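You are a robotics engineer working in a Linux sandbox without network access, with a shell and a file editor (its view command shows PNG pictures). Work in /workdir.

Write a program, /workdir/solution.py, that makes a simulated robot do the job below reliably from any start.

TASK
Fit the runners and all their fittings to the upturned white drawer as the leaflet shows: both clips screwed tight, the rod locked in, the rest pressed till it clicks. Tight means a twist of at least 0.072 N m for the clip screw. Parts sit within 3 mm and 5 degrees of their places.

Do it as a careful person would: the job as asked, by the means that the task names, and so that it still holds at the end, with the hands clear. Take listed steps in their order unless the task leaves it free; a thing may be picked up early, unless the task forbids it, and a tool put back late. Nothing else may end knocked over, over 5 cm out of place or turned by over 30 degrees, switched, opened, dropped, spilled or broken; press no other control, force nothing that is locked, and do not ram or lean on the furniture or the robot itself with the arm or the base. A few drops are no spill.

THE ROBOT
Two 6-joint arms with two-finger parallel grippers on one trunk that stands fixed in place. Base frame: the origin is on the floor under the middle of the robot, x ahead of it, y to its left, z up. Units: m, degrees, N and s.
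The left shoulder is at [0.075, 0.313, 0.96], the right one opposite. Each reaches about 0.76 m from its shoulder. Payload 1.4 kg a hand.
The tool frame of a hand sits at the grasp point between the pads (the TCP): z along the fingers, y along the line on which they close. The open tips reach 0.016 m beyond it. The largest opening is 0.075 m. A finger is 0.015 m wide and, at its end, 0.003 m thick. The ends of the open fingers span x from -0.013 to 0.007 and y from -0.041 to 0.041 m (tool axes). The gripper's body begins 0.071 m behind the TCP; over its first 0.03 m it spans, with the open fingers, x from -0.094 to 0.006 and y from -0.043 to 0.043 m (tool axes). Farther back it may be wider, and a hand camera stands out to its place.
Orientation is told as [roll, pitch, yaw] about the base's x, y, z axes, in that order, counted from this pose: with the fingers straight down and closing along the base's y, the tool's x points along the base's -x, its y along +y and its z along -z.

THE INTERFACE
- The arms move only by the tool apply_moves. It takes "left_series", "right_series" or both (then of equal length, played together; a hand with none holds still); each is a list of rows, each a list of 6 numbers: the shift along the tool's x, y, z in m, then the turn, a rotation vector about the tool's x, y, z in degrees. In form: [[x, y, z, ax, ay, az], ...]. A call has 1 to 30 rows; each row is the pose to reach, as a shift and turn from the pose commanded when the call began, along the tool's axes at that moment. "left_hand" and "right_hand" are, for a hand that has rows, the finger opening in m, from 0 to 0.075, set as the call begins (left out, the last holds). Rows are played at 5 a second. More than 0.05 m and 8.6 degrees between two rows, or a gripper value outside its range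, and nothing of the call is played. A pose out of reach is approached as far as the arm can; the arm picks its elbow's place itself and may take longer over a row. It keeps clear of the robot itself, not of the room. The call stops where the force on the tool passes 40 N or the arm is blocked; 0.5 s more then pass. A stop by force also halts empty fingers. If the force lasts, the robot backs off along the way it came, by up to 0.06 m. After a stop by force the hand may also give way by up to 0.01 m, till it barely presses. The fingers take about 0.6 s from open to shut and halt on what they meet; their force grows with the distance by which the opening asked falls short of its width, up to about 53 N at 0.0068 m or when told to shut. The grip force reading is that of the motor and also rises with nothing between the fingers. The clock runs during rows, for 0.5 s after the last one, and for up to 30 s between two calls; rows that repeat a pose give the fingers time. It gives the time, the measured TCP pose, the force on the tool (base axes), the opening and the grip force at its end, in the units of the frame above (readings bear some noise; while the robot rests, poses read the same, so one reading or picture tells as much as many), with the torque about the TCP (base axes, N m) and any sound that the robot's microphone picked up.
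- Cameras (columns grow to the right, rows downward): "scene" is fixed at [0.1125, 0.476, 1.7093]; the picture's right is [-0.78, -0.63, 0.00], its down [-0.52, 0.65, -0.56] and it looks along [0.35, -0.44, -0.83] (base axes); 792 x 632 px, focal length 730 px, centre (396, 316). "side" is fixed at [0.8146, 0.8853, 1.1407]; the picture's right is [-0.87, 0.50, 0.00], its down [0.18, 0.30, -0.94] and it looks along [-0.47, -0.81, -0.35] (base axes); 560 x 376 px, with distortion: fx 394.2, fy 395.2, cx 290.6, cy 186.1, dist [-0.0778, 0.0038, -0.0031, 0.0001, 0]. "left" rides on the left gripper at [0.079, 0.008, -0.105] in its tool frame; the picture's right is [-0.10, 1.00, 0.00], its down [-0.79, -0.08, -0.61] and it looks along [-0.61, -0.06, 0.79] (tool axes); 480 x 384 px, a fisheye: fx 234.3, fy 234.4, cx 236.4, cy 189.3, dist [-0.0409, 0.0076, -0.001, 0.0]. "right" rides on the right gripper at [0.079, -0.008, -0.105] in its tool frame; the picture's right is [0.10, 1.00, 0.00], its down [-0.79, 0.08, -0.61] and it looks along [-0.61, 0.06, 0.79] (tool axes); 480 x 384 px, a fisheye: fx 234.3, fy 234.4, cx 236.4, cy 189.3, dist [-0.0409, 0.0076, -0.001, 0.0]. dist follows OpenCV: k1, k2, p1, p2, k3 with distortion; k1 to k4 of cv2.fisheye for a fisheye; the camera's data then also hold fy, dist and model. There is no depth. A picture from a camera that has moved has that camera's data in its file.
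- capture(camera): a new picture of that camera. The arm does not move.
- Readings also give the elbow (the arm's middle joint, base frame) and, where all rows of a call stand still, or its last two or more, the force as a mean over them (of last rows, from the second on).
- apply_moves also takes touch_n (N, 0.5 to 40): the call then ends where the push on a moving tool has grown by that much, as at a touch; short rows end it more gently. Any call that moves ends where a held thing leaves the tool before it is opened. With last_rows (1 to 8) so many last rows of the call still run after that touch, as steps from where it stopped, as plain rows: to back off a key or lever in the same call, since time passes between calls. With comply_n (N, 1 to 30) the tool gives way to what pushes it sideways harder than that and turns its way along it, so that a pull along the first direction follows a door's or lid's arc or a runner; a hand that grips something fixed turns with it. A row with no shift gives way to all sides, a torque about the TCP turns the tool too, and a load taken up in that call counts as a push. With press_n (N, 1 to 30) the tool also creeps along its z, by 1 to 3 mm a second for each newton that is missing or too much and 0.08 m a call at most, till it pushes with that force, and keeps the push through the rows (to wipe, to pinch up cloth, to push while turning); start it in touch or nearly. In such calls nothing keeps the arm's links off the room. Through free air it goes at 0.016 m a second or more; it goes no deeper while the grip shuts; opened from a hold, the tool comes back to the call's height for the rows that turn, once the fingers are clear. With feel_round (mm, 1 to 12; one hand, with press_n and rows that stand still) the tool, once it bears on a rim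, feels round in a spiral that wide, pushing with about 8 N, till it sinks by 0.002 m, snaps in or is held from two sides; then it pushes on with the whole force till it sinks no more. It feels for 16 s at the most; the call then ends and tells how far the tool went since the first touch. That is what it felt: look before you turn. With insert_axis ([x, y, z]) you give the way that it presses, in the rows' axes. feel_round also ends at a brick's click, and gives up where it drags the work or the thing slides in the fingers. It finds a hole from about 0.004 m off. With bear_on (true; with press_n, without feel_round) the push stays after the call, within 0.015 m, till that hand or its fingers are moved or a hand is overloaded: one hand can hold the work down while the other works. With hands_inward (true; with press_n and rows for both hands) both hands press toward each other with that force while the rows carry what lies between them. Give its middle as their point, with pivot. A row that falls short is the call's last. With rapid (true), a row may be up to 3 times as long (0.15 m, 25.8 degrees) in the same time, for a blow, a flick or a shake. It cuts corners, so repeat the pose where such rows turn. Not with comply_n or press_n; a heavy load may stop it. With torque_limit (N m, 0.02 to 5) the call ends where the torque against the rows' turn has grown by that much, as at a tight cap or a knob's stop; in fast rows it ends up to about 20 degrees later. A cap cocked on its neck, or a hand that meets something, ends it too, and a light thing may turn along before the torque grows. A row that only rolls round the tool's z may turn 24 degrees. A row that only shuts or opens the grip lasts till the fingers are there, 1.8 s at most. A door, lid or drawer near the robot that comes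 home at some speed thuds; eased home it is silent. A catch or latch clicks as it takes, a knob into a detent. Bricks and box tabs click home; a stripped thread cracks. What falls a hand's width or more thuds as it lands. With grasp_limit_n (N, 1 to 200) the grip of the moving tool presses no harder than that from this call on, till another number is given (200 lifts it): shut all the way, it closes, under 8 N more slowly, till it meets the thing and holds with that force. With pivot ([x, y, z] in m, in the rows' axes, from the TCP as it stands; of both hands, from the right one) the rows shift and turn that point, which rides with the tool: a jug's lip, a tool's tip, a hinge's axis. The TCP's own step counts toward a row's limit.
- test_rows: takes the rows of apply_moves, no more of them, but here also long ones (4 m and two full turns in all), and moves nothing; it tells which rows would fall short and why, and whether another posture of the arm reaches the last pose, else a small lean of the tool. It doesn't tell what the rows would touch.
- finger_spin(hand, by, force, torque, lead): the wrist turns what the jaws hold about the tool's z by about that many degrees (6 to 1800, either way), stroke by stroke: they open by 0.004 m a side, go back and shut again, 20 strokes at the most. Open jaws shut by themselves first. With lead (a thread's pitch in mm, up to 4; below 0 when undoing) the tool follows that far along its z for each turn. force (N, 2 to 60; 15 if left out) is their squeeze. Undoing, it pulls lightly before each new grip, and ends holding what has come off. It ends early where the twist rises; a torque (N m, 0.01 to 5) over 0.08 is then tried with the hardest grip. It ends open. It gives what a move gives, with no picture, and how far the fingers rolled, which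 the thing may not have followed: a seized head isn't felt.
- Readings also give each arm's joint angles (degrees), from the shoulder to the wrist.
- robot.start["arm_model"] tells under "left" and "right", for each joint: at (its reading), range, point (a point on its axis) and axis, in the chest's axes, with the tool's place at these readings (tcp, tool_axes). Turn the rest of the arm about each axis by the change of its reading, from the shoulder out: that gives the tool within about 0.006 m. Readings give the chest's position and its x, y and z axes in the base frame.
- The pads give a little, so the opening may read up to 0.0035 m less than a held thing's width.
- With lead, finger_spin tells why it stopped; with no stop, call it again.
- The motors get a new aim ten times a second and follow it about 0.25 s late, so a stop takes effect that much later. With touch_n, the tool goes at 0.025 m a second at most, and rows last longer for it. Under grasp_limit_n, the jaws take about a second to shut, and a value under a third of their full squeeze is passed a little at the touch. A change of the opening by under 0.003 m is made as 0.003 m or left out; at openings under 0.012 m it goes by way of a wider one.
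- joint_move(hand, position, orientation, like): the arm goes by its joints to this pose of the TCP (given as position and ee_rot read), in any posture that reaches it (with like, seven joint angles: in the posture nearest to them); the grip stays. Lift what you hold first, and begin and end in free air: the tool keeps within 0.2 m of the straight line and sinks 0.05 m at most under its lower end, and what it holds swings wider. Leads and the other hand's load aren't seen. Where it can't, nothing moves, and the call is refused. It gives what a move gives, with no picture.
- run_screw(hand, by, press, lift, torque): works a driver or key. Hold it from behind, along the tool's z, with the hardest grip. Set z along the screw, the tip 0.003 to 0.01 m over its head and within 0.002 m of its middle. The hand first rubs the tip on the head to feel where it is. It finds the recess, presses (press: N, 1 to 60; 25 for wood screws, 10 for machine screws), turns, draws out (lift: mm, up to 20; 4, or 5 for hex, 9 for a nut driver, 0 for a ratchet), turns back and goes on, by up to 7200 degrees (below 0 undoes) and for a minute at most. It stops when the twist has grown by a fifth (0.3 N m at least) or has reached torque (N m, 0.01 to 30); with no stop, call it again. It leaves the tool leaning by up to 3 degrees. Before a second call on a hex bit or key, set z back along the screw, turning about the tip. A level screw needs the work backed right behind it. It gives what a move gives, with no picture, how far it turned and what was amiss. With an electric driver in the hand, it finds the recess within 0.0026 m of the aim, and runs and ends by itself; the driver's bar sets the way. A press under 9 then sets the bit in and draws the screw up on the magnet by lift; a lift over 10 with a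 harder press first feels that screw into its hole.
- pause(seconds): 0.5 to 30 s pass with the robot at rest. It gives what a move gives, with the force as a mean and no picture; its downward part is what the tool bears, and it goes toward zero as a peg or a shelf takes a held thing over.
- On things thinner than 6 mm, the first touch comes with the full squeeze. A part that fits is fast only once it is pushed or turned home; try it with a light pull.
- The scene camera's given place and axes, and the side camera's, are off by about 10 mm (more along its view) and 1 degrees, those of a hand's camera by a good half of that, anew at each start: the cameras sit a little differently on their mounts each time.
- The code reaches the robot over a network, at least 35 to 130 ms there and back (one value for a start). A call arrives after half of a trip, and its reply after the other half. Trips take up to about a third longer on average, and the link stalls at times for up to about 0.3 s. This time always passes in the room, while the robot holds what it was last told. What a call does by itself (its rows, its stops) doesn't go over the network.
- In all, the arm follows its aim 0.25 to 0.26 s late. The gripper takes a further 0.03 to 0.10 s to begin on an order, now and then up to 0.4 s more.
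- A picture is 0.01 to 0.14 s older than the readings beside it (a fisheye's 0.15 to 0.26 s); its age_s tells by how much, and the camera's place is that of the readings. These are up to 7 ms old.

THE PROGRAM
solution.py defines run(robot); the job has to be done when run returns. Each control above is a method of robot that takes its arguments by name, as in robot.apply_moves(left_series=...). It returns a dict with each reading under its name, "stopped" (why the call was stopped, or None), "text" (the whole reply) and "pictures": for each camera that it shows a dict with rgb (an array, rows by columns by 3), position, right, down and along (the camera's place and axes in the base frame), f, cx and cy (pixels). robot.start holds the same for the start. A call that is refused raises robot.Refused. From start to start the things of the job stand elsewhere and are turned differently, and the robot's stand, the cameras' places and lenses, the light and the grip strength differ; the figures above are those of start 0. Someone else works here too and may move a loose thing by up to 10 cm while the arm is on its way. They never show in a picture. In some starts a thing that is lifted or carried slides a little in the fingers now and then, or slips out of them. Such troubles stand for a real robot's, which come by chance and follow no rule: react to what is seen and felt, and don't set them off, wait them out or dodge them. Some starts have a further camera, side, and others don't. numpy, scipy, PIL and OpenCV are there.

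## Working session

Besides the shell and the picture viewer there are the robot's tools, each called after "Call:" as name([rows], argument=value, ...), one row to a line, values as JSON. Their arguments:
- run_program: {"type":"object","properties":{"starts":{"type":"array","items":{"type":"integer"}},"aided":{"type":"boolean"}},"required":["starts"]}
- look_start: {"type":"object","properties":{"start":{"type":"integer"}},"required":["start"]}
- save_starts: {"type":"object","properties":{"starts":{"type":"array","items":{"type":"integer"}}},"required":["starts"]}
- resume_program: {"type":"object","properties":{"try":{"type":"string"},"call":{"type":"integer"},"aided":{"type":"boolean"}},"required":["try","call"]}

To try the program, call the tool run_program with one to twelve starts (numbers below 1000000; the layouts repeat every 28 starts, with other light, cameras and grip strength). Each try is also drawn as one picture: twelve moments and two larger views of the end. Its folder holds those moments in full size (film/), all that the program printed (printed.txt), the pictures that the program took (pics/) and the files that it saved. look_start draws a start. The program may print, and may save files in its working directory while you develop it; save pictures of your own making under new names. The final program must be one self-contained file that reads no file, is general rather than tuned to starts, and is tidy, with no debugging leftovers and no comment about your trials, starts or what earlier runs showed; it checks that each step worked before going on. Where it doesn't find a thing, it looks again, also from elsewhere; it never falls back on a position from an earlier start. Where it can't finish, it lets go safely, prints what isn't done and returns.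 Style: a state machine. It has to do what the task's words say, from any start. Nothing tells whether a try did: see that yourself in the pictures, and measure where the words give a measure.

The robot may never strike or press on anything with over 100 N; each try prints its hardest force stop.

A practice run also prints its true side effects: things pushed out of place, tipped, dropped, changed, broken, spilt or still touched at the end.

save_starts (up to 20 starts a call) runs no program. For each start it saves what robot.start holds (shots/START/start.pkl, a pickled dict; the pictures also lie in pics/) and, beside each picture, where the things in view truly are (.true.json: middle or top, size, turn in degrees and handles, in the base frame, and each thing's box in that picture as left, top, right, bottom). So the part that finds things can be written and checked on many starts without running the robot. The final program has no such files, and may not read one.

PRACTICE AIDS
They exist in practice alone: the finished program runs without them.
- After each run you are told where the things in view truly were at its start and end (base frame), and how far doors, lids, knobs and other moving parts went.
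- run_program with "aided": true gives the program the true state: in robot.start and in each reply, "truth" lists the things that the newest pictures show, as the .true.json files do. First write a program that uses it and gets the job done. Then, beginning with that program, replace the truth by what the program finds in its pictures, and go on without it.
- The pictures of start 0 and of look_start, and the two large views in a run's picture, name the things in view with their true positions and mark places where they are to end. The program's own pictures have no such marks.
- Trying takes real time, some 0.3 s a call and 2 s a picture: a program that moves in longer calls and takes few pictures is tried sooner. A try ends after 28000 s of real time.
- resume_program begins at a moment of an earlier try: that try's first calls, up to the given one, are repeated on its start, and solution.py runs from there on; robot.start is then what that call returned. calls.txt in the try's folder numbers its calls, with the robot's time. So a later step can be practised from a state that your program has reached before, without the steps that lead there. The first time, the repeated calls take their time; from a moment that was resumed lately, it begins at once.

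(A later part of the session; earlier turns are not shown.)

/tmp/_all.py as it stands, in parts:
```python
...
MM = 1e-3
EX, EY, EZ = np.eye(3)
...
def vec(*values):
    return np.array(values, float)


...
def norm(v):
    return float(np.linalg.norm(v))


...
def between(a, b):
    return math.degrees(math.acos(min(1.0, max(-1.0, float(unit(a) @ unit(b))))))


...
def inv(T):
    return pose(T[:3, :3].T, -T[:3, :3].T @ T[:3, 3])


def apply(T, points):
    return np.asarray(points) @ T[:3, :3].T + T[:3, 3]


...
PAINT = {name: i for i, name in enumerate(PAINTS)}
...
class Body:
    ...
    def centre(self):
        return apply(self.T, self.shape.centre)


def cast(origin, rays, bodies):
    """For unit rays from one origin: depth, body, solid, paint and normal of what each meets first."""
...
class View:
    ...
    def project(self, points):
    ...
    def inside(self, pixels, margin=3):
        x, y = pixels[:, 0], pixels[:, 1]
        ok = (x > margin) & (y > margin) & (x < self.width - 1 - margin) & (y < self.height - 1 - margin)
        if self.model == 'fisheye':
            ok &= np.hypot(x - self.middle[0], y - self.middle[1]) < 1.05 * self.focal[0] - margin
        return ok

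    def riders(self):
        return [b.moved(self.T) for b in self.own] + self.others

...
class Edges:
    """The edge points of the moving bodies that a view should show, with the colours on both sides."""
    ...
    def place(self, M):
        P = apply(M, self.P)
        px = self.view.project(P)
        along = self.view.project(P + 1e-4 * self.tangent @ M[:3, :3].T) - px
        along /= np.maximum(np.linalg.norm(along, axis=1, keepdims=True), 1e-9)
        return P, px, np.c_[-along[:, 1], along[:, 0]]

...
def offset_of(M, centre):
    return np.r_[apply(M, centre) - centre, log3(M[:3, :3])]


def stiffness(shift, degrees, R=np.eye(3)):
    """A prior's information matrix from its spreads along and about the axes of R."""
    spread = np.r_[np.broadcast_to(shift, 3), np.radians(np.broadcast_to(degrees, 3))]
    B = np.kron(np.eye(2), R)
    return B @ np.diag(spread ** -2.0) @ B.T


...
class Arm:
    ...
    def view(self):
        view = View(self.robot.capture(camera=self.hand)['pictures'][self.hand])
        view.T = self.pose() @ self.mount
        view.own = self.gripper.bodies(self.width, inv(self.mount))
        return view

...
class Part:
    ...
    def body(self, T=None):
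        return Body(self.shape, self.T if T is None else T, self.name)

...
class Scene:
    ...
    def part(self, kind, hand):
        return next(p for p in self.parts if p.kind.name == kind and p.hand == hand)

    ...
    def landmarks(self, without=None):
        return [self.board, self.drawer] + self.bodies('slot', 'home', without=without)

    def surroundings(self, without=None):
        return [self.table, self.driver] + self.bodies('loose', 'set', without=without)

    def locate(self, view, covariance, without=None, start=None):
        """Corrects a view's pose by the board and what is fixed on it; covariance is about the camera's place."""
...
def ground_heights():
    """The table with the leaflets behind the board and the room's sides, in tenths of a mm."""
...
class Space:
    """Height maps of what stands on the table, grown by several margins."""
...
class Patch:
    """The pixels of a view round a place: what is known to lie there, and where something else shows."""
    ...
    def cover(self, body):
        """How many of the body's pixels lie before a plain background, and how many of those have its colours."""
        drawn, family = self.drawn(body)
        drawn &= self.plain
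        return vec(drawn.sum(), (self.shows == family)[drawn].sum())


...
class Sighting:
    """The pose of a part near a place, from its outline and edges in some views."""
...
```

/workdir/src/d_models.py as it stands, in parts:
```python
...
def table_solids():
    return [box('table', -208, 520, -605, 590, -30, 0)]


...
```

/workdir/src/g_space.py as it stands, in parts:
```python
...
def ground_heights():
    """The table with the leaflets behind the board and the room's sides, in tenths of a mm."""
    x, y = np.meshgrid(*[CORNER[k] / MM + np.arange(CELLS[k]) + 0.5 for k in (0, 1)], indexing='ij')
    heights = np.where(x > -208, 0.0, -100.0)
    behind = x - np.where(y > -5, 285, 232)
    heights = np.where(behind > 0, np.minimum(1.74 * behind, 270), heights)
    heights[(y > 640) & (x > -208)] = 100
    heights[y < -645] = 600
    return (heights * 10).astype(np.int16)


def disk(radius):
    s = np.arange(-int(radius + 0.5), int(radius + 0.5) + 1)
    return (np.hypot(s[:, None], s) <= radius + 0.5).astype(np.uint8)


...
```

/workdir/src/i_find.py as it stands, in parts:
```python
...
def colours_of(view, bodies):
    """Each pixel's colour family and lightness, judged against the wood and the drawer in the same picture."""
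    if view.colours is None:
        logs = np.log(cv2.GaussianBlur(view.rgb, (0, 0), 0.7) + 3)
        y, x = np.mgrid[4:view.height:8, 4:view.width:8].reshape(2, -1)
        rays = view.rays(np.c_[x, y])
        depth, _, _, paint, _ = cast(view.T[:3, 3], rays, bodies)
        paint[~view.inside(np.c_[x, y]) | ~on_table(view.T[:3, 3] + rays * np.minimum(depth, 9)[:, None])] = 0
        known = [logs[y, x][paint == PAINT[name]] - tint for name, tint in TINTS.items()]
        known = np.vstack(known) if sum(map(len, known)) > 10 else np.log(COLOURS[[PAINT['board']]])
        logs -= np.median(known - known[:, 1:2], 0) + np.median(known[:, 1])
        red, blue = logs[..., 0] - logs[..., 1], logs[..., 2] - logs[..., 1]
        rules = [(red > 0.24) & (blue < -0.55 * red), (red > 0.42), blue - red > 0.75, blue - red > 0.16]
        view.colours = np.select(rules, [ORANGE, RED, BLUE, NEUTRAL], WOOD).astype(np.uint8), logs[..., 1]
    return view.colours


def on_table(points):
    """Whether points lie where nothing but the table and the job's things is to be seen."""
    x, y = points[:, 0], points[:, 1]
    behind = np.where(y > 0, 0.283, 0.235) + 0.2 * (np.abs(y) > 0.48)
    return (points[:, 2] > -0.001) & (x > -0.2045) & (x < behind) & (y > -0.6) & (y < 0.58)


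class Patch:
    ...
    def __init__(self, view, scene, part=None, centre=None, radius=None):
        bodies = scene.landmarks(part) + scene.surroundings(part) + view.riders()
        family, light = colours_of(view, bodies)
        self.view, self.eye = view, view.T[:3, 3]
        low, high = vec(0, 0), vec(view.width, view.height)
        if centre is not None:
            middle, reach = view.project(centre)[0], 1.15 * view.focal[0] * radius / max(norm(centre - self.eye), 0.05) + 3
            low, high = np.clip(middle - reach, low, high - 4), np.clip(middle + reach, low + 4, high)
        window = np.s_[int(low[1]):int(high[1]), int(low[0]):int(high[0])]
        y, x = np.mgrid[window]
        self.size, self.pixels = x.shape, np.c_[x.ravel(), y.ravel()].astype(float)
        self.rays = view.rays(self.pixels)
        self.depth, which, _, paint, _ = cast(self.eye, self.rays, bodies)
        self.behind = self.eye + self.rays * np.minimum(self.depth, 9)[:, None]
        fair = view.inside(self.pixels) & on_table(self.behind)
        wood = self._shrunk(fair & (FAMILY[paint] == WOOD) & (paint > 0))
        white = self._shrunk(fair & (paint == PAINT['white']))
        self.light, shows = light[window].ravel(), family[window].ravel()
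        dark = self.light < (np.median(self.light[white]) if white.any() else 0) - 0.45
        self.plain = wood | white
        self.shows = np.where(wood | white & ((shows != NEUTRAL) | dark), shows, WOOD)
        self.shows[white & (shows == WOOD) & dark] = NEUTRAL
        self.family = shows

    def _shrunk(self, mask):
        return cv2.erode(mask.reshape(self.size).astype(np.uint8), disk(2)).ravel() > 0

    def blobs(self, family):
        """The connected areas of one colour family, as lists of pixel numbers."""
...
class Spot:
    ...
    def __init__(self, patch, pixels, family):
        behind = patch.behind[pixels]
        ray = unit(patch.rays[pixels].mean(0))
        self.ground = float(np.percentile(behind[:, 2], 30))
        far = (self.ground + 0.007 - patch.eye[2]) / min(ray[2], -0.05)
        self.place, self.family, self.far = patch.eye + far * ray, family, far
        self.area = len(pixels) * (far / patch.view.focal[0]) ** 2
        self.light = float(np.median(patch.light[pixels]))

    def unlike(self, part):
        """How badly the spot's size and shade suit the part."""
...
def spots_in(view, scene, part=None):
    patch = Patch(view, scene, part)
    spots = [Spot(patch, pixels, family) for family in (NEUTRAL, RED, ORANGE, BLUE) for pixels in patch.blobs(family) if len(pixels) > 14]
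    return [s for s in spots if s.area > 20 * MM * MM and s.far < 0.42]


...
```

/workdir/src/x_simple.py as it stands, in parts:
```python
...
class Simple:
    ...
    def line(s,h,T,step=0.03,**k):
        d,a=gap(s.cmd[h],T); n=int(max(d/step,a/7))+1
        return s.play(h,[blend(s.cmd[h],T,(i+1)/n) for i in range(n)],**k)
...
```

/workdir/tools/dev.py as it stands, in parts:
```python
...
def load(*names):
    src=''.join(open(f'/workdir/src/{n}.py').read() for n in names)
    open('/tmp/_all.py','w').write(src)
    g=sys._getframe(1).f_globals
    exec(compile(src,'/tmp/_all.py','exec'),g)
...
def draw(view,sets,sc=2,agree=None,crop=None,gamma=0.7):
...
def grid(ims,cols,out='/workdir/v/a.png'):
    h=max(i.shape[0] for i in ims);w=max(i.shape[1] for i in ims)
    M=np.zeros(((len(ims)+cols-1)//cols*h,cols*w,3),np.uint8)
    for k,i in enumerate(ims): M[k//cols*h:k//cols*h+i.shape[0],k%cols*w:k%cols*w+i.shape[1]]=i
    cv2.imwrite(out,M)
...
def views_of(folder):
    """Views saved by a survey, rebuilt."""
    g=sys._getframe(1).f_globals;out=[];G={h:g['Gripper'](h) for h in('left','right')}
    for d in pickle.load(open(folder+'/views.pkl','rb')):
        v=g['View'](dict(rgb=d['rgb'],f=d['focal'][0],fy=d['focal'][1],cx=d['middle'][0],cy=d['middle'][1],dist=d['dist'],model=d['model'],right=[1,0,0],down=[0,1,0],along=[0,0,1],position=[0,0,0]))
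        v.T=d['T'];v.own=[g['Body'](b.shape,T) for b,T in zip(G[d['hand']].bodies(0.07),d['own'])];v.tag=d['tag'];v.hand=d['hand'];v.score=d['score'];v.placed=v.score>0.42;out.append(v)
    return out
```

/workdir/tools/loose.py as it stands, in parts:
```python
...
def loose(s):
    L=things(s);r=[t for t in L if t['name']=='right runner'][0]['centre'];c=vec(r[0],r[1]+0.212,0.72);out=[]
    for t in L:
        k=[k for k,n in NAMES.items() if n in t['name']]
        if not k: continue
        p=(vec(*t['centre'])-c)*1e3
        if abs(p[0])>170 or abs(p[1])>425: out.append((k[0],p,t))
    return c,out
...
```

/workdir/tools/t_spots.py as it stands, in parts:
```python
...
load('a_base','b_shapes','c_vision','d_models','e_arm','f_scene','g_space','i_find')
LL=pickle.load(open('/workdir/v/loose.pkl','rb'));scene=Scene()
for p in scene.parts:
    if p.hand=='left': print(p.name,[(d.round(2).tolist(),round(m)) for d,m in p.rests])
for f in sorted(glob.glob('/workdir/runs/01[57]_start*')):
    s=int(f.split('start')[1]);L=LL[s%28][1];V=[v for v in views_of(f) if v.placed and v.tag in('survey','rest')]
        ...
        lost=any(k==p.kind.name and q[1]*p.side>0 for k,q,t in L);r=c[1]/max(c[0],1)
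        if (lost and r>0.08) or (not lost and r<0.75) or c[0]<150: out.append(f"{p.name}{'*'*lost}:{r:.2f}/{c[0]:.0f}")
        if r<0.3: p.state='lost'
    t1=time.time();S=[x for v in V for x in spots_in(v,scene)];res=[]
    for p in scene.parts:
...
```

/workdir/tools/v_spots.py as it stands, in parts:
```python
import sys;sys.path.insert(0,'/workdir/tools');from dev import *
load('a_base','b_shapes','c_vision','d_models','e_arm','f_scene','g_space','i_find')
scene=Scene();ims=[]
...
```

```bash
cd /workdir; python - <<'E'
s=open('src/i_find.py').read()
s=s.replace('''        rules = [(red > 0.24) & (blue < -0.55 * red), (red > 0.42), blue - red > 0.75, blue - red > 0.16]
''','''        cool, light = blue - red, logs[..., 1]
        rules = [(red > 0.26) & (blue < -0.55 * red) & (cool < np.interp(light, (-1.8, -0.8), (-1.3, -0.55))), (red > 0.5), cool > 0.75,
                 cool > np.interp(light, (-1.9, -1.5, -1.15, -0.5), (-0.25, -0.12, 0.02, 0.16))]
''').replace("WOOD).astype(np.uint8), logs[..., 1]","WOOD).astype(np.uint8), light")
s=s.replace("0.2 * (np.abs(y) > 0.48)","0.2 * (np.abs(y) > 0.54)").replace("(x > -0.2045)","(x > -0.1945)")
s=s.replace("self.depth, which, _, paint, _ = cast(self.eye, self.rays, bodies)","self.depth, _, _, paint, normal = cast(self.eye, self.rays, bodies)")
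s=s.replace('''        fair = view.inside(self.pixels) & on_table(self.behind)
''','''        fair = view.inside(self.pixels) & on_table(self.behind) & self._shrunk(self.depth > 0.095, 4)
''')
s=s.replace("(paint == PAINT['white']))","(paint == PAINT['white']) & (normal[:, 2] > 0.9))")
s=s.replace("def _shrunk(self, mask):","def _shrunk(self, mask, by=2):").replace("astype(np.uint8), disk(2)).ravel() > 0\n\n    def blobs","astype(np.uint8), disk(by)).ravel() > 0\n\n    def blobs")
s=s.replace('''        self.light = float(np.median(patch.light[pixels]))
''','''        self.light = float(np.median(patch.light[pixels]))
        self.girth = math.sqrt(np.linalg.eigvalsh(np.cov(patch.pixels[pixels].T))[0] + 0.1) * 4 * far / patch.view.focal[0]
''').replace("s.area > 20 * MM * MM and","s.area > 25 * MM * MM and s.girth > 0.0045 and")
open('src/i_find.py','w').write(s)
E
sed -i "s/box('table', -208,/box('table', -195.5,/" src/d_models.py; sed -i 's/x > -208/x > -196/g' src/g_space.py
python - <<'E'
s=open('/workdir/tools/t_spots.py').read()
s=s.replace("for p in scene.parts:\n    if p.hand=='left': print(p.name,[(d.round(2).tolist(),round(m)) for d,m in p.rests])\n","")
s=s.replace("(not lost and r<0.75)","(not lost and 0<r<0.6)").replace("if r<0.3","if r<0.2")
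s=s[:s.index("    t1=time.time()")]+'''    S=[x for v in V for x in spots_in(v,scene)];lost=[p for p in scene.parts if p.state=='lost'];C=[]
    for x in sorted(S,key=lambda x:min(x.unlike(p) for p in lost)):
        u=min(x.unlike(p) for p in lost)
        if u>6: break
        for c in C:
            if c[0].family==x.family and norm(c[0].place-x.place)<0.02: c.append(x);break
        else: C.append([x])
    ok=lambda x:[k for k,q,t in L if norm(x.place[:2]-q[:2]*MM)<0.03]
    print(s,out,len(lost),' '.join(f"{(ok(c[0]) or [f'?{c[0].family}@{c[0].place[0]*1e3:.0f},{c[0].place[1]*1e3:.0f}'])[0]}:{min(c[0].unlike(p) for p in lost):.1f}x{len(c)}" for c in C))
'''
open('/workdir/tools/t_spots.py','w').write(s)
E
OMP_NUM_THREADS=1 python tools/t_spots.py
```

```text
196 [] 6 ?1@95,115:0.9x1 lever:0.9x2 ?1@212,-229:0.9x2 buffer:1.3x1 ?3@-4,-458:1.5x3 bearing:1.6x3 buffer:1.6x1 ?1@-120,172:1.9x1 ?1@67,161:2.8x1 ?1@62,319:3.3x1
197 [] 6 ?1@111,-120:0.8x1 wheel:1.0x2 lever:1.0x1 lever:1.0x2 ?1@-84,-451:1.2x3 ?1@103,124:1.4x1 buffer:1.5x2 buffer:2.2x1 ?1@-119,318:2.7x1 ?1@-135,18:4.9x1
198 [] 7 ?1@113,-116:0.7x1 lever:0.9x3 ?1@97,120:0.9x1 bearing:1.1x2 wheel:1.3x3 buffer:1.3x3 lock:1.5x2 ?1@223,-390:1.6x2 ?1@-101,-140:2.1x1 buffer:3.3x1
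199 [] 6 bearing:1.0x3 damper:1.0x2 wheel:1.1x2 damper:1.2x1 buffer:1.4x1 clip:1.6x1 buffer:2.3x3 ?1@75,289:2.6x1
200 ['left screw:0.69/101'] 4 ?3@200,-206:1.0x2 ?1@228,-82:1.1x1 bearing:1.2x3 buffer:1.4x4 buffer:1.9x2 ?1@224,-53:2.1x1 ?1@109,-514:3.6x1 ?1@-185,454:3.6x1
201 [] 6 damper:1.0x3 wheel:1.1x2 wheel:1.2x1 buffer:1.3x3 ?1@193,-242:1.3x2 damper:1.5x2 buffer:1.7x2 ?1@202,266:2.8x2 ?1@50,107:4.0x1 ?1@-104,-125:4.2x1 ?1@-123,169:4.8x1
202 [] 4 wheel:1.2x1 buffer:1.3x3 ?1@152,-32:1.5x1 ?1@67,91:1.5x1 bearing:1.6x4 ?1@96,236:2.0x1 buffer:2.1x1 ?1@117,38:2.1x1 ?1@-116,233:2.1x1 ?1@15,282:2.1x1 ?1@-65,298:2.2x1 ?1@99,315:2.2x1 ?1@-60,-174:2.4x1 ?1@88,59:2.6x1 ?1@266,4:4.5x1 ?1@41,283:4.9x1 ?1@55,-306:4.9x1 ?1@190,188:5.2x1 ?1@34,-305:5.4x1
203 ['left buffer:0.59/357'] 5 ?1@196,-366:1.0x1 ?3@189,-297:1.0x1 buffer:1.1x2 bearing:1.3x2 wheel:1.5x3 ?1@-116,-320:2.1x1 ?1@-181,304:2.2x1 ?1@117,-93:3.0x1 ?1@-106,-141:3.3x1 ?1@92,-108:3.8x1 ?1@17,-44:4.6x1
204 [] 5 wheel:1.1x3 lock:1.1x2 wheel:1.2x2 buffer:1.4x2 buffer:1.6x3 ?1@-51,236:2.7x1 ?1@-134,4:2.9x1 ?1@104,-110:5.5x1
205 ['left lock:0.54/1525'] 6 lever:1.1x1 wheel:1.3x3 ?3@187,-247:1.5x2 buffer:1.5x1 wheel:2.0x4 ?1@-132,-27:2.2x1 ?1@-31,233:2.6x1 ?1@-132,-97:3.6x1
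206 [] 4 wheel:1.1x2 ?1@-133,104:1.1x1 lock:1.2x3 ?1@27,360:1.3x1 ?1@6,316:1.3x1 ?3@191,-376:1.4x1 ?1@112,118:1.7x1 buffer:2.0x4 ?1@136,316:2.4x1 ?1@175,174:3.1x1 ?1@89,237:3.9x1
207 [] 7 ?1@120,311:0.9x1 ?1@51,-448:1.0x2 ?1@110,-60:1.0x1 bearing:1.1x4 ?3@194,-317:1.2x2 lock:1.2x2 wheel:1.2x1 ?1@-160,312:1.2x1 ?1@171,38:1.3x1 ?1@-36,241:1.3x1 ?1@-0,309:1.3x1 ?1@120,1:1.4x1 ?1@-28,271:1.5x1 buffer:1.5x3 ?1@-175,96:1.7x1 ?1@-128,155:1.7x1 ?1@228,-86:1.8x2 ?1@102,169:1.8x1 ?1@94,249:1.8x2 ?1@-105,177:1.9x1 ?1@-141,130:2.4x1 ?1@-132,107:2.4x1 buffer:2.9x3 ?1@-136,141:3.8x1 ?1@185,153:6.0x1
```

```bash
cd /workdir; cat > tools/t_sight.py <<'E'
import sys;sys.path.insert(0,'/workdir/tools');from dev import *
load('a_base','b_shapes','c_vision','d_models','e_arm','f_scene','g_space','i_find')
LL=pickle.load(open('/workdir/v/loose.pkl','rb'));scene=Scene();ground=ground_heights();ims=[];NV=int(os.environ.get('NV',2));found={}
for f in sorted(glob.glob('/workdir/runs/01[57]_start*')):
    s=int(f.split('start')[1])
    if len(sys.argv)>1 and str(s) not in sys.argv: continue
    L=LL[s%28][1];A=[v for v in views_of(f) if v.placed];V=[v for v in A if v.tag in('survey','rest')]
    for p in scene.parts: p.state='slot'
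    for p in scene.parts:
        c=sum(Patch(v,scene,p,p.body().centre(),p.shape.radius).cover(p.body()) for v in V if v.hand==p.hand)
        if c[1]<0.25*c[0]: p.state='lost'
    space=Space(ground,scene.landmarks()+[scene.driver]);line=[]
    for i,(k,q,t) in enumerate(L):
        p=scene.part(k,'left' if q[1]>0 else 'right');W=[v for v in A if v.tag==i][:NV];t0=time.time()
        if not W: continue
        S=Sighting(p,W,scene,space,q*MM+vec(0.003,-0.003,0))
        if S.T is None: line.append(f'{k} NONE');continue
        tilt=between(S.T[:3,2],EZ);e=(apply(S.T,p.shape.centre)-q*MM)*1e3;r=S.ranked[0]
        bad=abs(tilt-t['tilt'])>7 or norm(e)>3 or S.score<0.6 or S.lead<0.03
        line.append(f"{k} t{t['tilt']}/{tilt:.0f} e{norm(e):.1f} {r[2]:.2f} {r[3]:.2f} L{S.lead:.2f}"+'!'*bad if bad else f'{k[:3]} {S.score:.2f}')
        if bad:
            for v in W:
                E=Edges(v,[p.body(S.T)],S.fixed+v.riders());im=draw(v,[v.project(E.P)],3,None,(*v.project(q*MM)[0],74));cv2.putText(im,f'{s} {k}',(2,12),0,0.45,(0,255,255));ims.append(im)
    print(s,' | '.join(line),f'{time.time()-t0:.1f}')
if ims: grid(ims[:36],6)
E
OMP_NUM_THREADS=1 python tools/t_sight.py
```

```text
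Traceback (most recent call last):
  File "/workdir/tools/t_sight.py", line 20, in <module>
    line.append(f"{k} t{t['tilt']}/{tilt:.0f} e{norm(e):.1f} {r[2]:.2f} {r[3]:.2f} L{S.lead:.2f}"+'!'*bad if bad else f'{k[:3]} {S.score:.2f}')
                                                                                                  ~~~^~~~
TypeError: can't multiply sequence by non-int of type 'numpy.bool'
```

View /workdir/v/a.png

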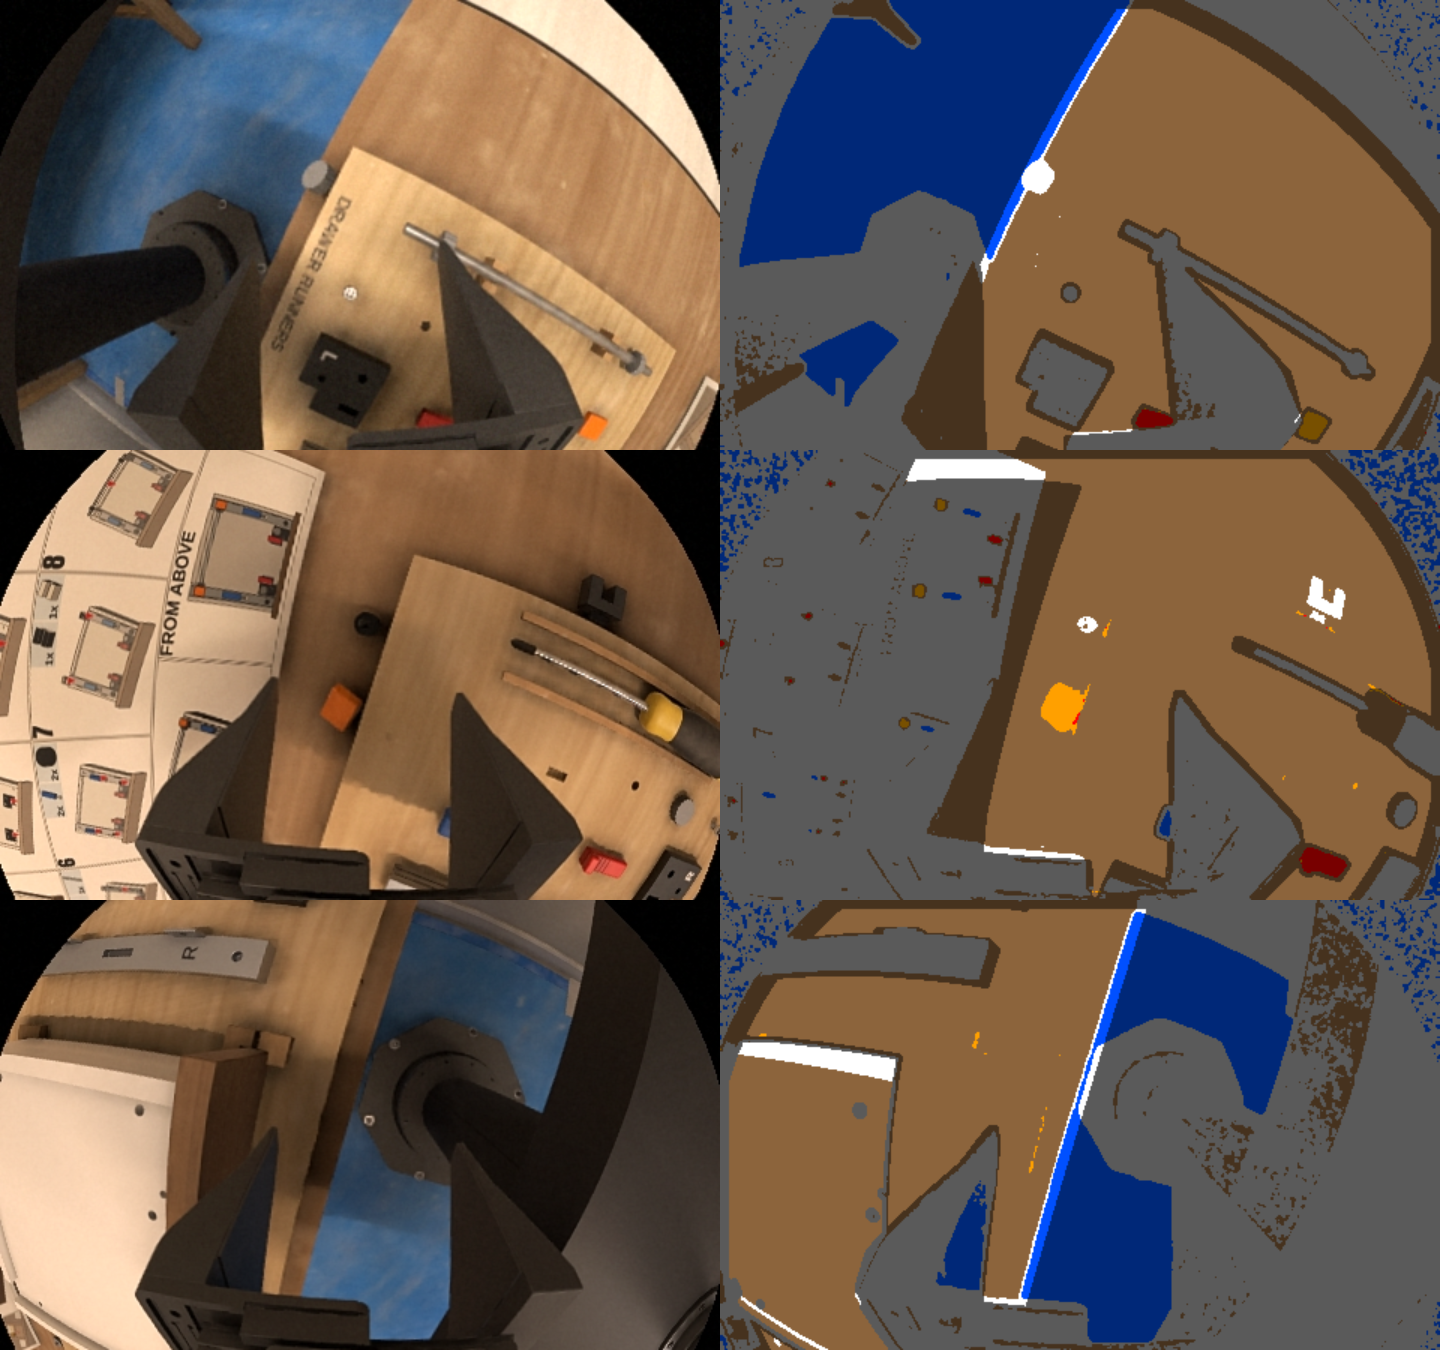

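```bash
cd /workdir; sed -i "s/+'!'\*bad if bad/ if bad/" tools/t_sight.py; OMP_NUM_THREADS=1 python tools/t_sight.py
```

```text
196 lever t90/90 e16.1 0.54 0.11 L0.05 | buffer t91/90 e0.5 0.82 0.51 L0.02 | bearing t90/91 e0.3 0.89 0.55 L0.02 | buffer t91/112 e5.7 0.77 0.29 L0.01 0.2
197 lever t90/88 e10.8 0.76 0.47 L0.05 | whe 0.74 | buffer t91/112 e5.7 0.68 0.21 L0.04 | lev 0.71 | buf 0.71 0.2
198 lev 0.72 | buf 0.80 | bea 0.80 | loc 0.71 | wheel t90/0 e6.7 0.58 0.12 L0.01 | buffer t91/49 e3.0 0.77 0.56 L0.01 0.2
199 clip t36/144 e5.9 0.84 0.55 L0.15 | whe 0.64 | buf 0.76 | bearing t113/158 e4.1 0.83 0.58 L0.02 | buf 0.74 | dam 0.78 0.3
200 buf 0.81 | bearing t90/98 e8.5 0.84 0.24 L0.03 | buffer t145/36 e3.3 0.82 0.64 L0.06 0.2
201 whe 0.74 | buf 0.81 | damper t90/89 e11.4 0.90 0.56 L0.11 | wheel t42/41 e1.0 0.86 0.26 L0.05 | buffer t91/112 e3.2 0.67 0.37 L0.01 0.2
202 buf 0.77 | bearing t90/180 e4.2 0.80 0.79 L0.20 | whe 0.76 | buffer t91/90 e11.1 0.44 0.16 L0.01 0.2
203 whe 0.74 | bea 0.86 | buf 0.74 0.3
204 wheel t38/32 e1.2 0.87 0.24 L0.02 | buf 0.75 | loc 0.66 | whe 0.62 | buf 0.73 0.2
205 lev 0.70 | wheel t38/144 e7.3 0.93 0.37 L0.00 | buf 0.73 | wheel t60/130 e8.6 0.64 0.18 L0.04 | buffer t91/112 e5.9 0.48 0.23 L0.07 0.2
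206 lock t8/29 e1.2 0.88 0.48 L0.00 | wheel t90/41 e3.7 0.79 0.13 L0.00 | buffer t91/90 e3.5 0.74 0.46 L0.06 0.2
207 whe 0.74 | buf 0.66 | bea 0.80 | loc 0.69 | buf 0.79 0.3
```

View /workdir/v/a.png

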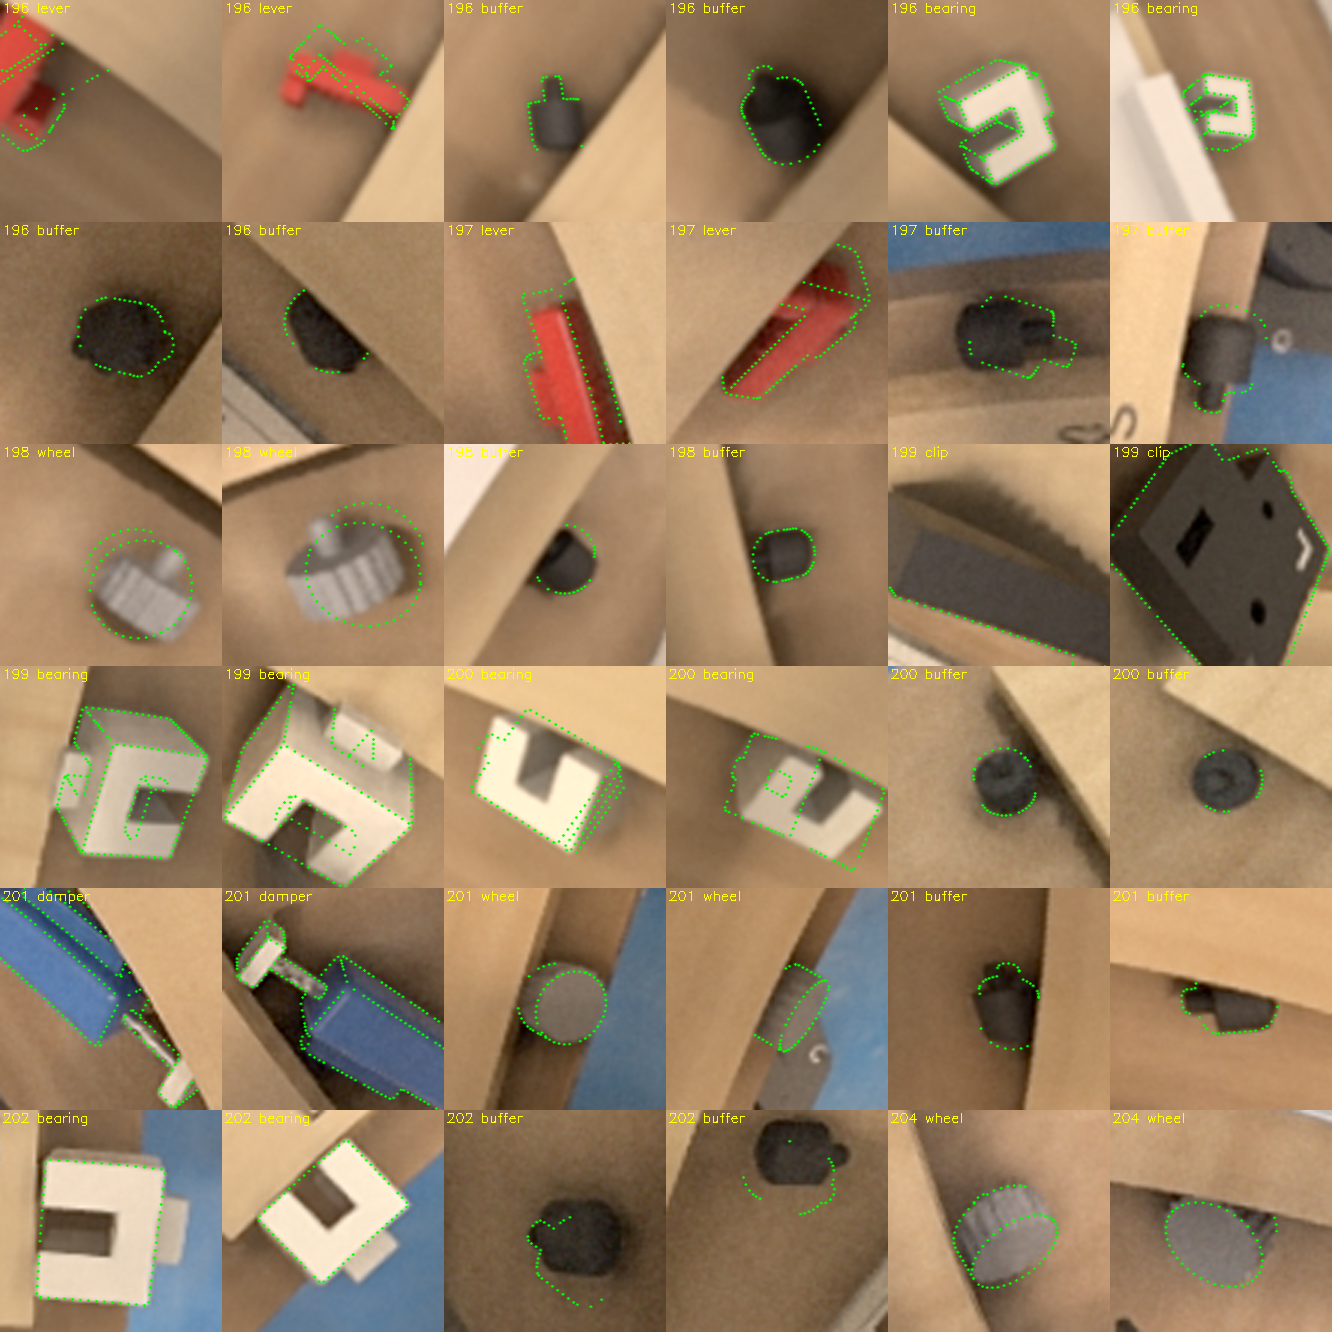

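```bash
cd /workdir; grep -hE "^(lever|survey|first)" runs/015_start196/log.txt | head -9|cut -c1-130; grep -h "^lever" runs/015_start197/log.txt | head -3;  grep -h "^wheel" runs/015_start198/log.txt; grep -h "^bearing" runs/015_start200/log.txt; grep -h "^buffer \[ 207" runs/015_start202/log.txt
cat > /tmp/t.py <<'E'
import sys;sys.path.insert(0,'/workdir/tools');from dev import *
load('a_base','b_shapes','c_vision','d_models','e_arm','f_scene','g_space','i_find')
scene=Scene();ims=[]
for s,tag,k in((196,0,0),(196,0,1),(197,0,0),(198,4,0),(200,1,1),(202,3,1)):
    v=[v for v in views_of(f'/workdir/runs/015_start{s}') if v.tag==tag and v.placed][k]
    E=Edges(v,scene.landmarks(),scene.surroundings()+v.riders());ims.append(draw(v,[v.project(E.P)],1))
grid(ims,3)
E
python /tmp/t.py
```

```text
first left 0.5930126043700206 sim 5 calls 3 real 9 cpu 3 apply_moves 4 capture 2
survey -150 380 0.62 [-8.49 -5.17 -3.28  0.97 -2.03  0.09] [-158.74  371.37  236.17]
survey 60 440 0.55 [-0.85 -5.61  0.42 -0.32  0.26 -0.16] [ 25.19 429.51 245.26]
survey 190 330 0.57 [ 0.88  0.3   7.27  0.15 -1.1   0.1 ] [145.1  306.58 261.51]
survey 195 130 0.66 [-17.47   5.56 -12.8    0.27   1.54  -0.21] [101.59 230.02 207.92]
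survey -185 190 0.57 [17.68 -5.28  1.37 -0.1  -0.09 -0.5 ] [-200.72  236.58  237.13]
lever [197. 185.   7.] 0.69 [ 12.17 -12.73   2.94  -2.12  -1.79  -2.  ] [-109.87  -24.13   97.07]
lever [197. 185.   7.] 0.25 [0. 0. 0. 0. 0. 0.] [-22.   -92.69 129.92]
lever [197. 185.   7.] 0.42 [-13.3   11.93   6.64   1.88   1.72   1.14] [-42.44  48.3  240.62]
lever [189. 196.   7.] 0.9 [ 8.59  5.91  5.42  0.02 -1.47 -0.08] [-66.8  -23.23 145.55]
lever [189. 196.   7.] 0.79 [-9.42  1.96 -8.13 -0.31  0.64 -0.01] [-71.31 113.71  87.7 ]
lever [189. 196.   7.] 0.63 [ 6.48 -3.12 -0.21 -0.08  0.51 -0.24] [ 41.42 113.67  83.01]
wheel [   8. -453.   11.] 0.64 [ 6.29 -1.08 -2.02 -0.06  2.87 -0.1 ] [-41.91  20.76 145.07]
wheel [   8. -453.   11.] 0.87 [-7.86  2.73  1.57 -0.35 -1.61 -0.05] [ 44.16  48.51 123.51]
wheel [   8. -453.   11.] 0.78 [-1.68 -1.45  2.06 -0.46 -0.4   0.09] [-86.63  91.93  83.57]
bearing [191. 232.  11.] 0.38 [0. 0. 0. 0. 0. 0.] [  2.32 -25.99 198.72]
bearing [191. 232.  11.] 0.98 [ 0.2   0.02  0.14  0.02 -0.02 -0.02] [-78.26  72.49 129.72]
bearing [191. 232.  11.] 0.93 [ 1.18  0.12  1.76  0.02 -0.28  0.  ] [-90.57 -73.48 135.83]
buffer [ 207. -308.    8.] 0.35 [0. 0. 0. 0. 0. 0.] [ -13.5  -104.88   89.53]
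buffer [ 207. -308.    8.] 0.49 [13.03 -5.91  3.48  0.51 -0.24 -0.6 ] [-85.03 -31.44 116.69]
buffer [ 207. -308.    8.] 0.51 [ -4.48   1.66 -14.32   3.55  -0.5    1.43] [-67.69 112.33  91.65]
```

View /workdir/v/a.png

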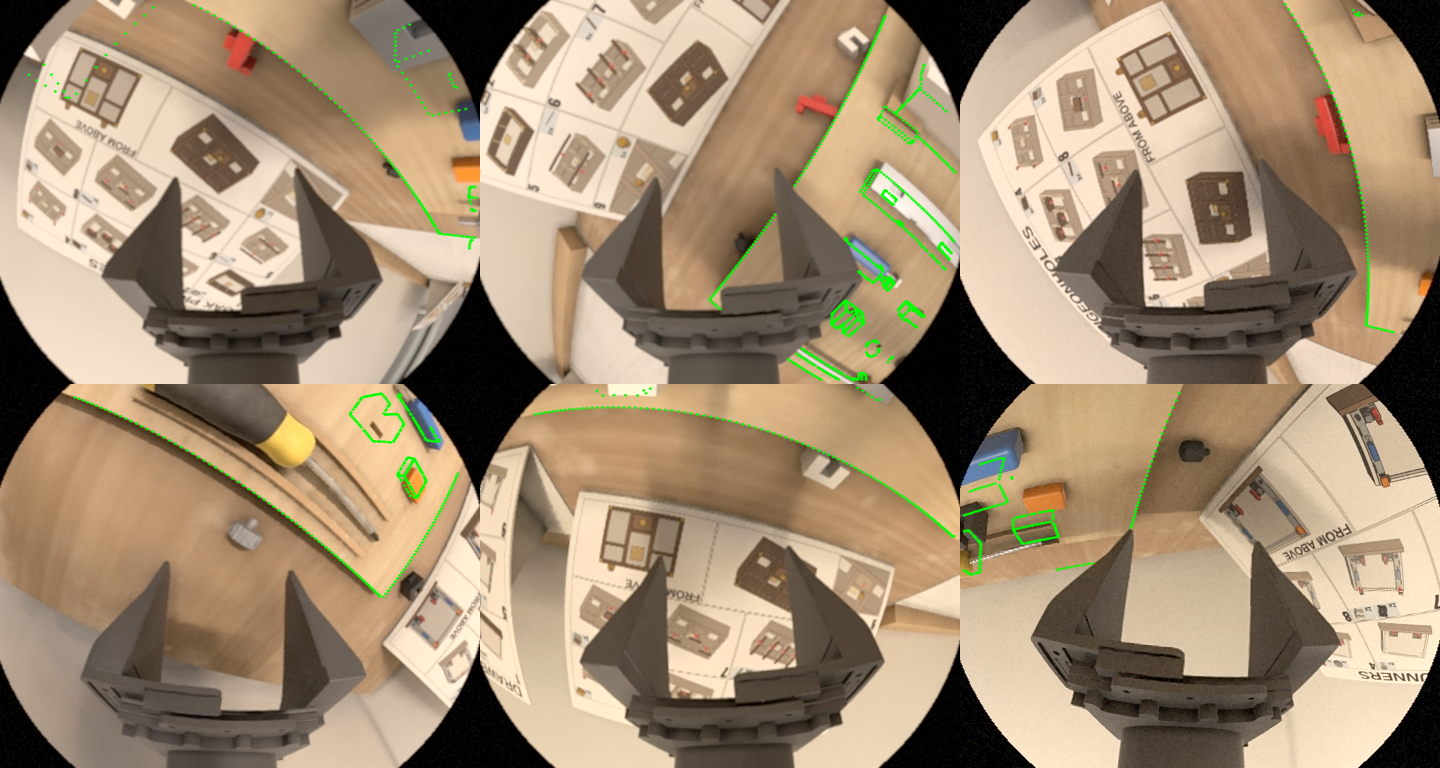

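```bash
cd /workdir; cat > /tmp/t.py <<'E'
import sys;sys.path.insert(0,'/workdir/tools');from dev import *
load('a_base','b_shapes','c_vision','d_models','e_arm','f_scene','g_space','i_find')
scene=Scene();ims=[]
for s in range(196,208):
  V=[v for v in views_of(f'/workdir/runs/015_start{s}') if v.tag in('rest','survey')];out=[]
  for p in scene.parts: p.state='slot'
  for p in scene.parts:
    c=sum(Patch(v,scene,p,p.body().centre(),p.shape.radius).cover(p.body()) for v in V if v.hand==p.hand)
    if c[1]<0.25*c[0]: p.state='lost'
  for v in V:
    f=scene.locate(v,np.linalg.inv(stiffness(0.01,2)));o=offset_of(f.M,v.T[:3,3]);out.append(f'{f.score:.2f}/{norm(o[:3])*1e3:.0f}/{np.sqrt(np.trace(f.covariance[:3,:3]))*1e3:.1f}')
    if s==196 and v.hand=='left':
        v.T=inv(f.M)@v.T;E=Edges(v,scene.landmarks()+v.riders(),scene.surroundings());ims.append(draw(v,[v.project(E.P)],1))
  print(s,' '.join(out))
grid(ims,3)
E
OMP_NUM_THREADS=1 python /tmp/t.py
```

```text
196 0.61/2/2.6 0.70/1/1.2 0.60/1/1.7 0.62/1/2.4 0.63/1/0.8 0.60/1/1.0 0.64/1/3.1 0.75/0/1.1 0.67/2/1.7 0.65/0/1.1 0.68/0/1.1 0.72/0/0.9
197 0.65/0/3.0 0.67/1/1.6 0.67/6/1.4 0.73/1/1.4 0.67/0/1.2 0.71/0/0.9 0.60/0/2.3 0.74/0/1.6 0.60/1/2.1 0.70/0/1.4 0.75/0/0.9 0.65/0/1.2
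198 0.64/2/2.5 0.65/1/1.5 0.56/0/1.7 0.66/0/1.5 0.65/1/0.9 0.66/0/1.2 0.68/1/2.3 0.74/0/1.2 0.65/2/1.9 0.66/0/1.3 0.72/0/1.1 0.62/0/1.0
199 0.62/2/3.5 0.73/1/1.2 0.57/2/2.0 0.65/0/0.8 0.60/0/1.3 0.68/0/0.9 0.67/1/2.1 0.77/0/1.1 0.72/1/1.5 0.72/0/1.2 0.63/0/1.0 0.71/0/1.0
200 0.70/0/2.8 0.68/1/1.4 0.71/1/1.4 0.64/7/1.6 0.61/0/0.7 0.71/0/1.0 0.67/0/1.5 0.71/0/1.4 0.68/1/2.1 0.66/0/1.3 0.72/1/1.3 0.67/0/0.9
201 0.72/0/1.9 0.77/0/1.5 0.70/0/1.3 0.72/0/1.3 0.77/1/1.2 0.74/0/1.1 0.71/0/2.5 0.74/0/1.4 0.67/1/1.5 0.70/0/1.4 0.71/0/1.0 0.64/0/1.0
202 0.68/1/2.6 0.78/1/1.2 0.66/1/2.0 0.70/1/1.6 0.67/0/1.0 0.74/0/0.9 0.66/0/2.4 0.83/0/1.1 0.72/15/1.7 0.72/1/1.3 0.63/0/0.9 0.71/1/1.1
203 0.64/1/3.3 0.74/1/1.2 0.64/1/1.8 0.69/1/1.0 0.72/0/0.7 0.79/0/1.0 0.64/20/2.5 0.75/0/1.0 0.63/1/1.8 0.67/0/1.1 0.72/0/0.9 0.66/0/0.9
204 0.68/11/2.8 0.79/0/1.2 0.60/0/1.3 0.71/0/0.9 0.66/0/1.1 0.74/0/0.8 0.64/1/3.0 0.74/0/1.2 0.65/1/1.2 0.65/0/1.0 0.65/2/1.1 0.65/0/1.3
205 0.77/0/1.7 0.69/0/1.4 0.65/1/1.9 0.67/1/1.4 0.64/1/1.2 0.66/6/0.9 0.79/0/2.3 0.75/0/1.3 0.74/0/1.7 0.76/0/1.4 0.65/0/2.0 0.76/1/1.1
206 0.69/0/2.9 0.68/0/1.4 0.66/1/1.4 0.70/1/1.3 0.72/1/0.8 0.72/0/1.0 0.65/1/2.2 0.81/0/1.1 0.67/1/1.4 0.68/1/1.4 0.61/1/1.6 0.64/0/1.1
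207 0.61/1/2.2 0.65/1/1.7 0.59/1/1.5 0.60/0/1.7 0.55/1/2.0 0.57/1/1.2 0.74/0/3.2 0.75/1/1.3 0.67/1/1.9 0.68/0/1.6 0.75/0/1.0 0.70/1/0.9
```

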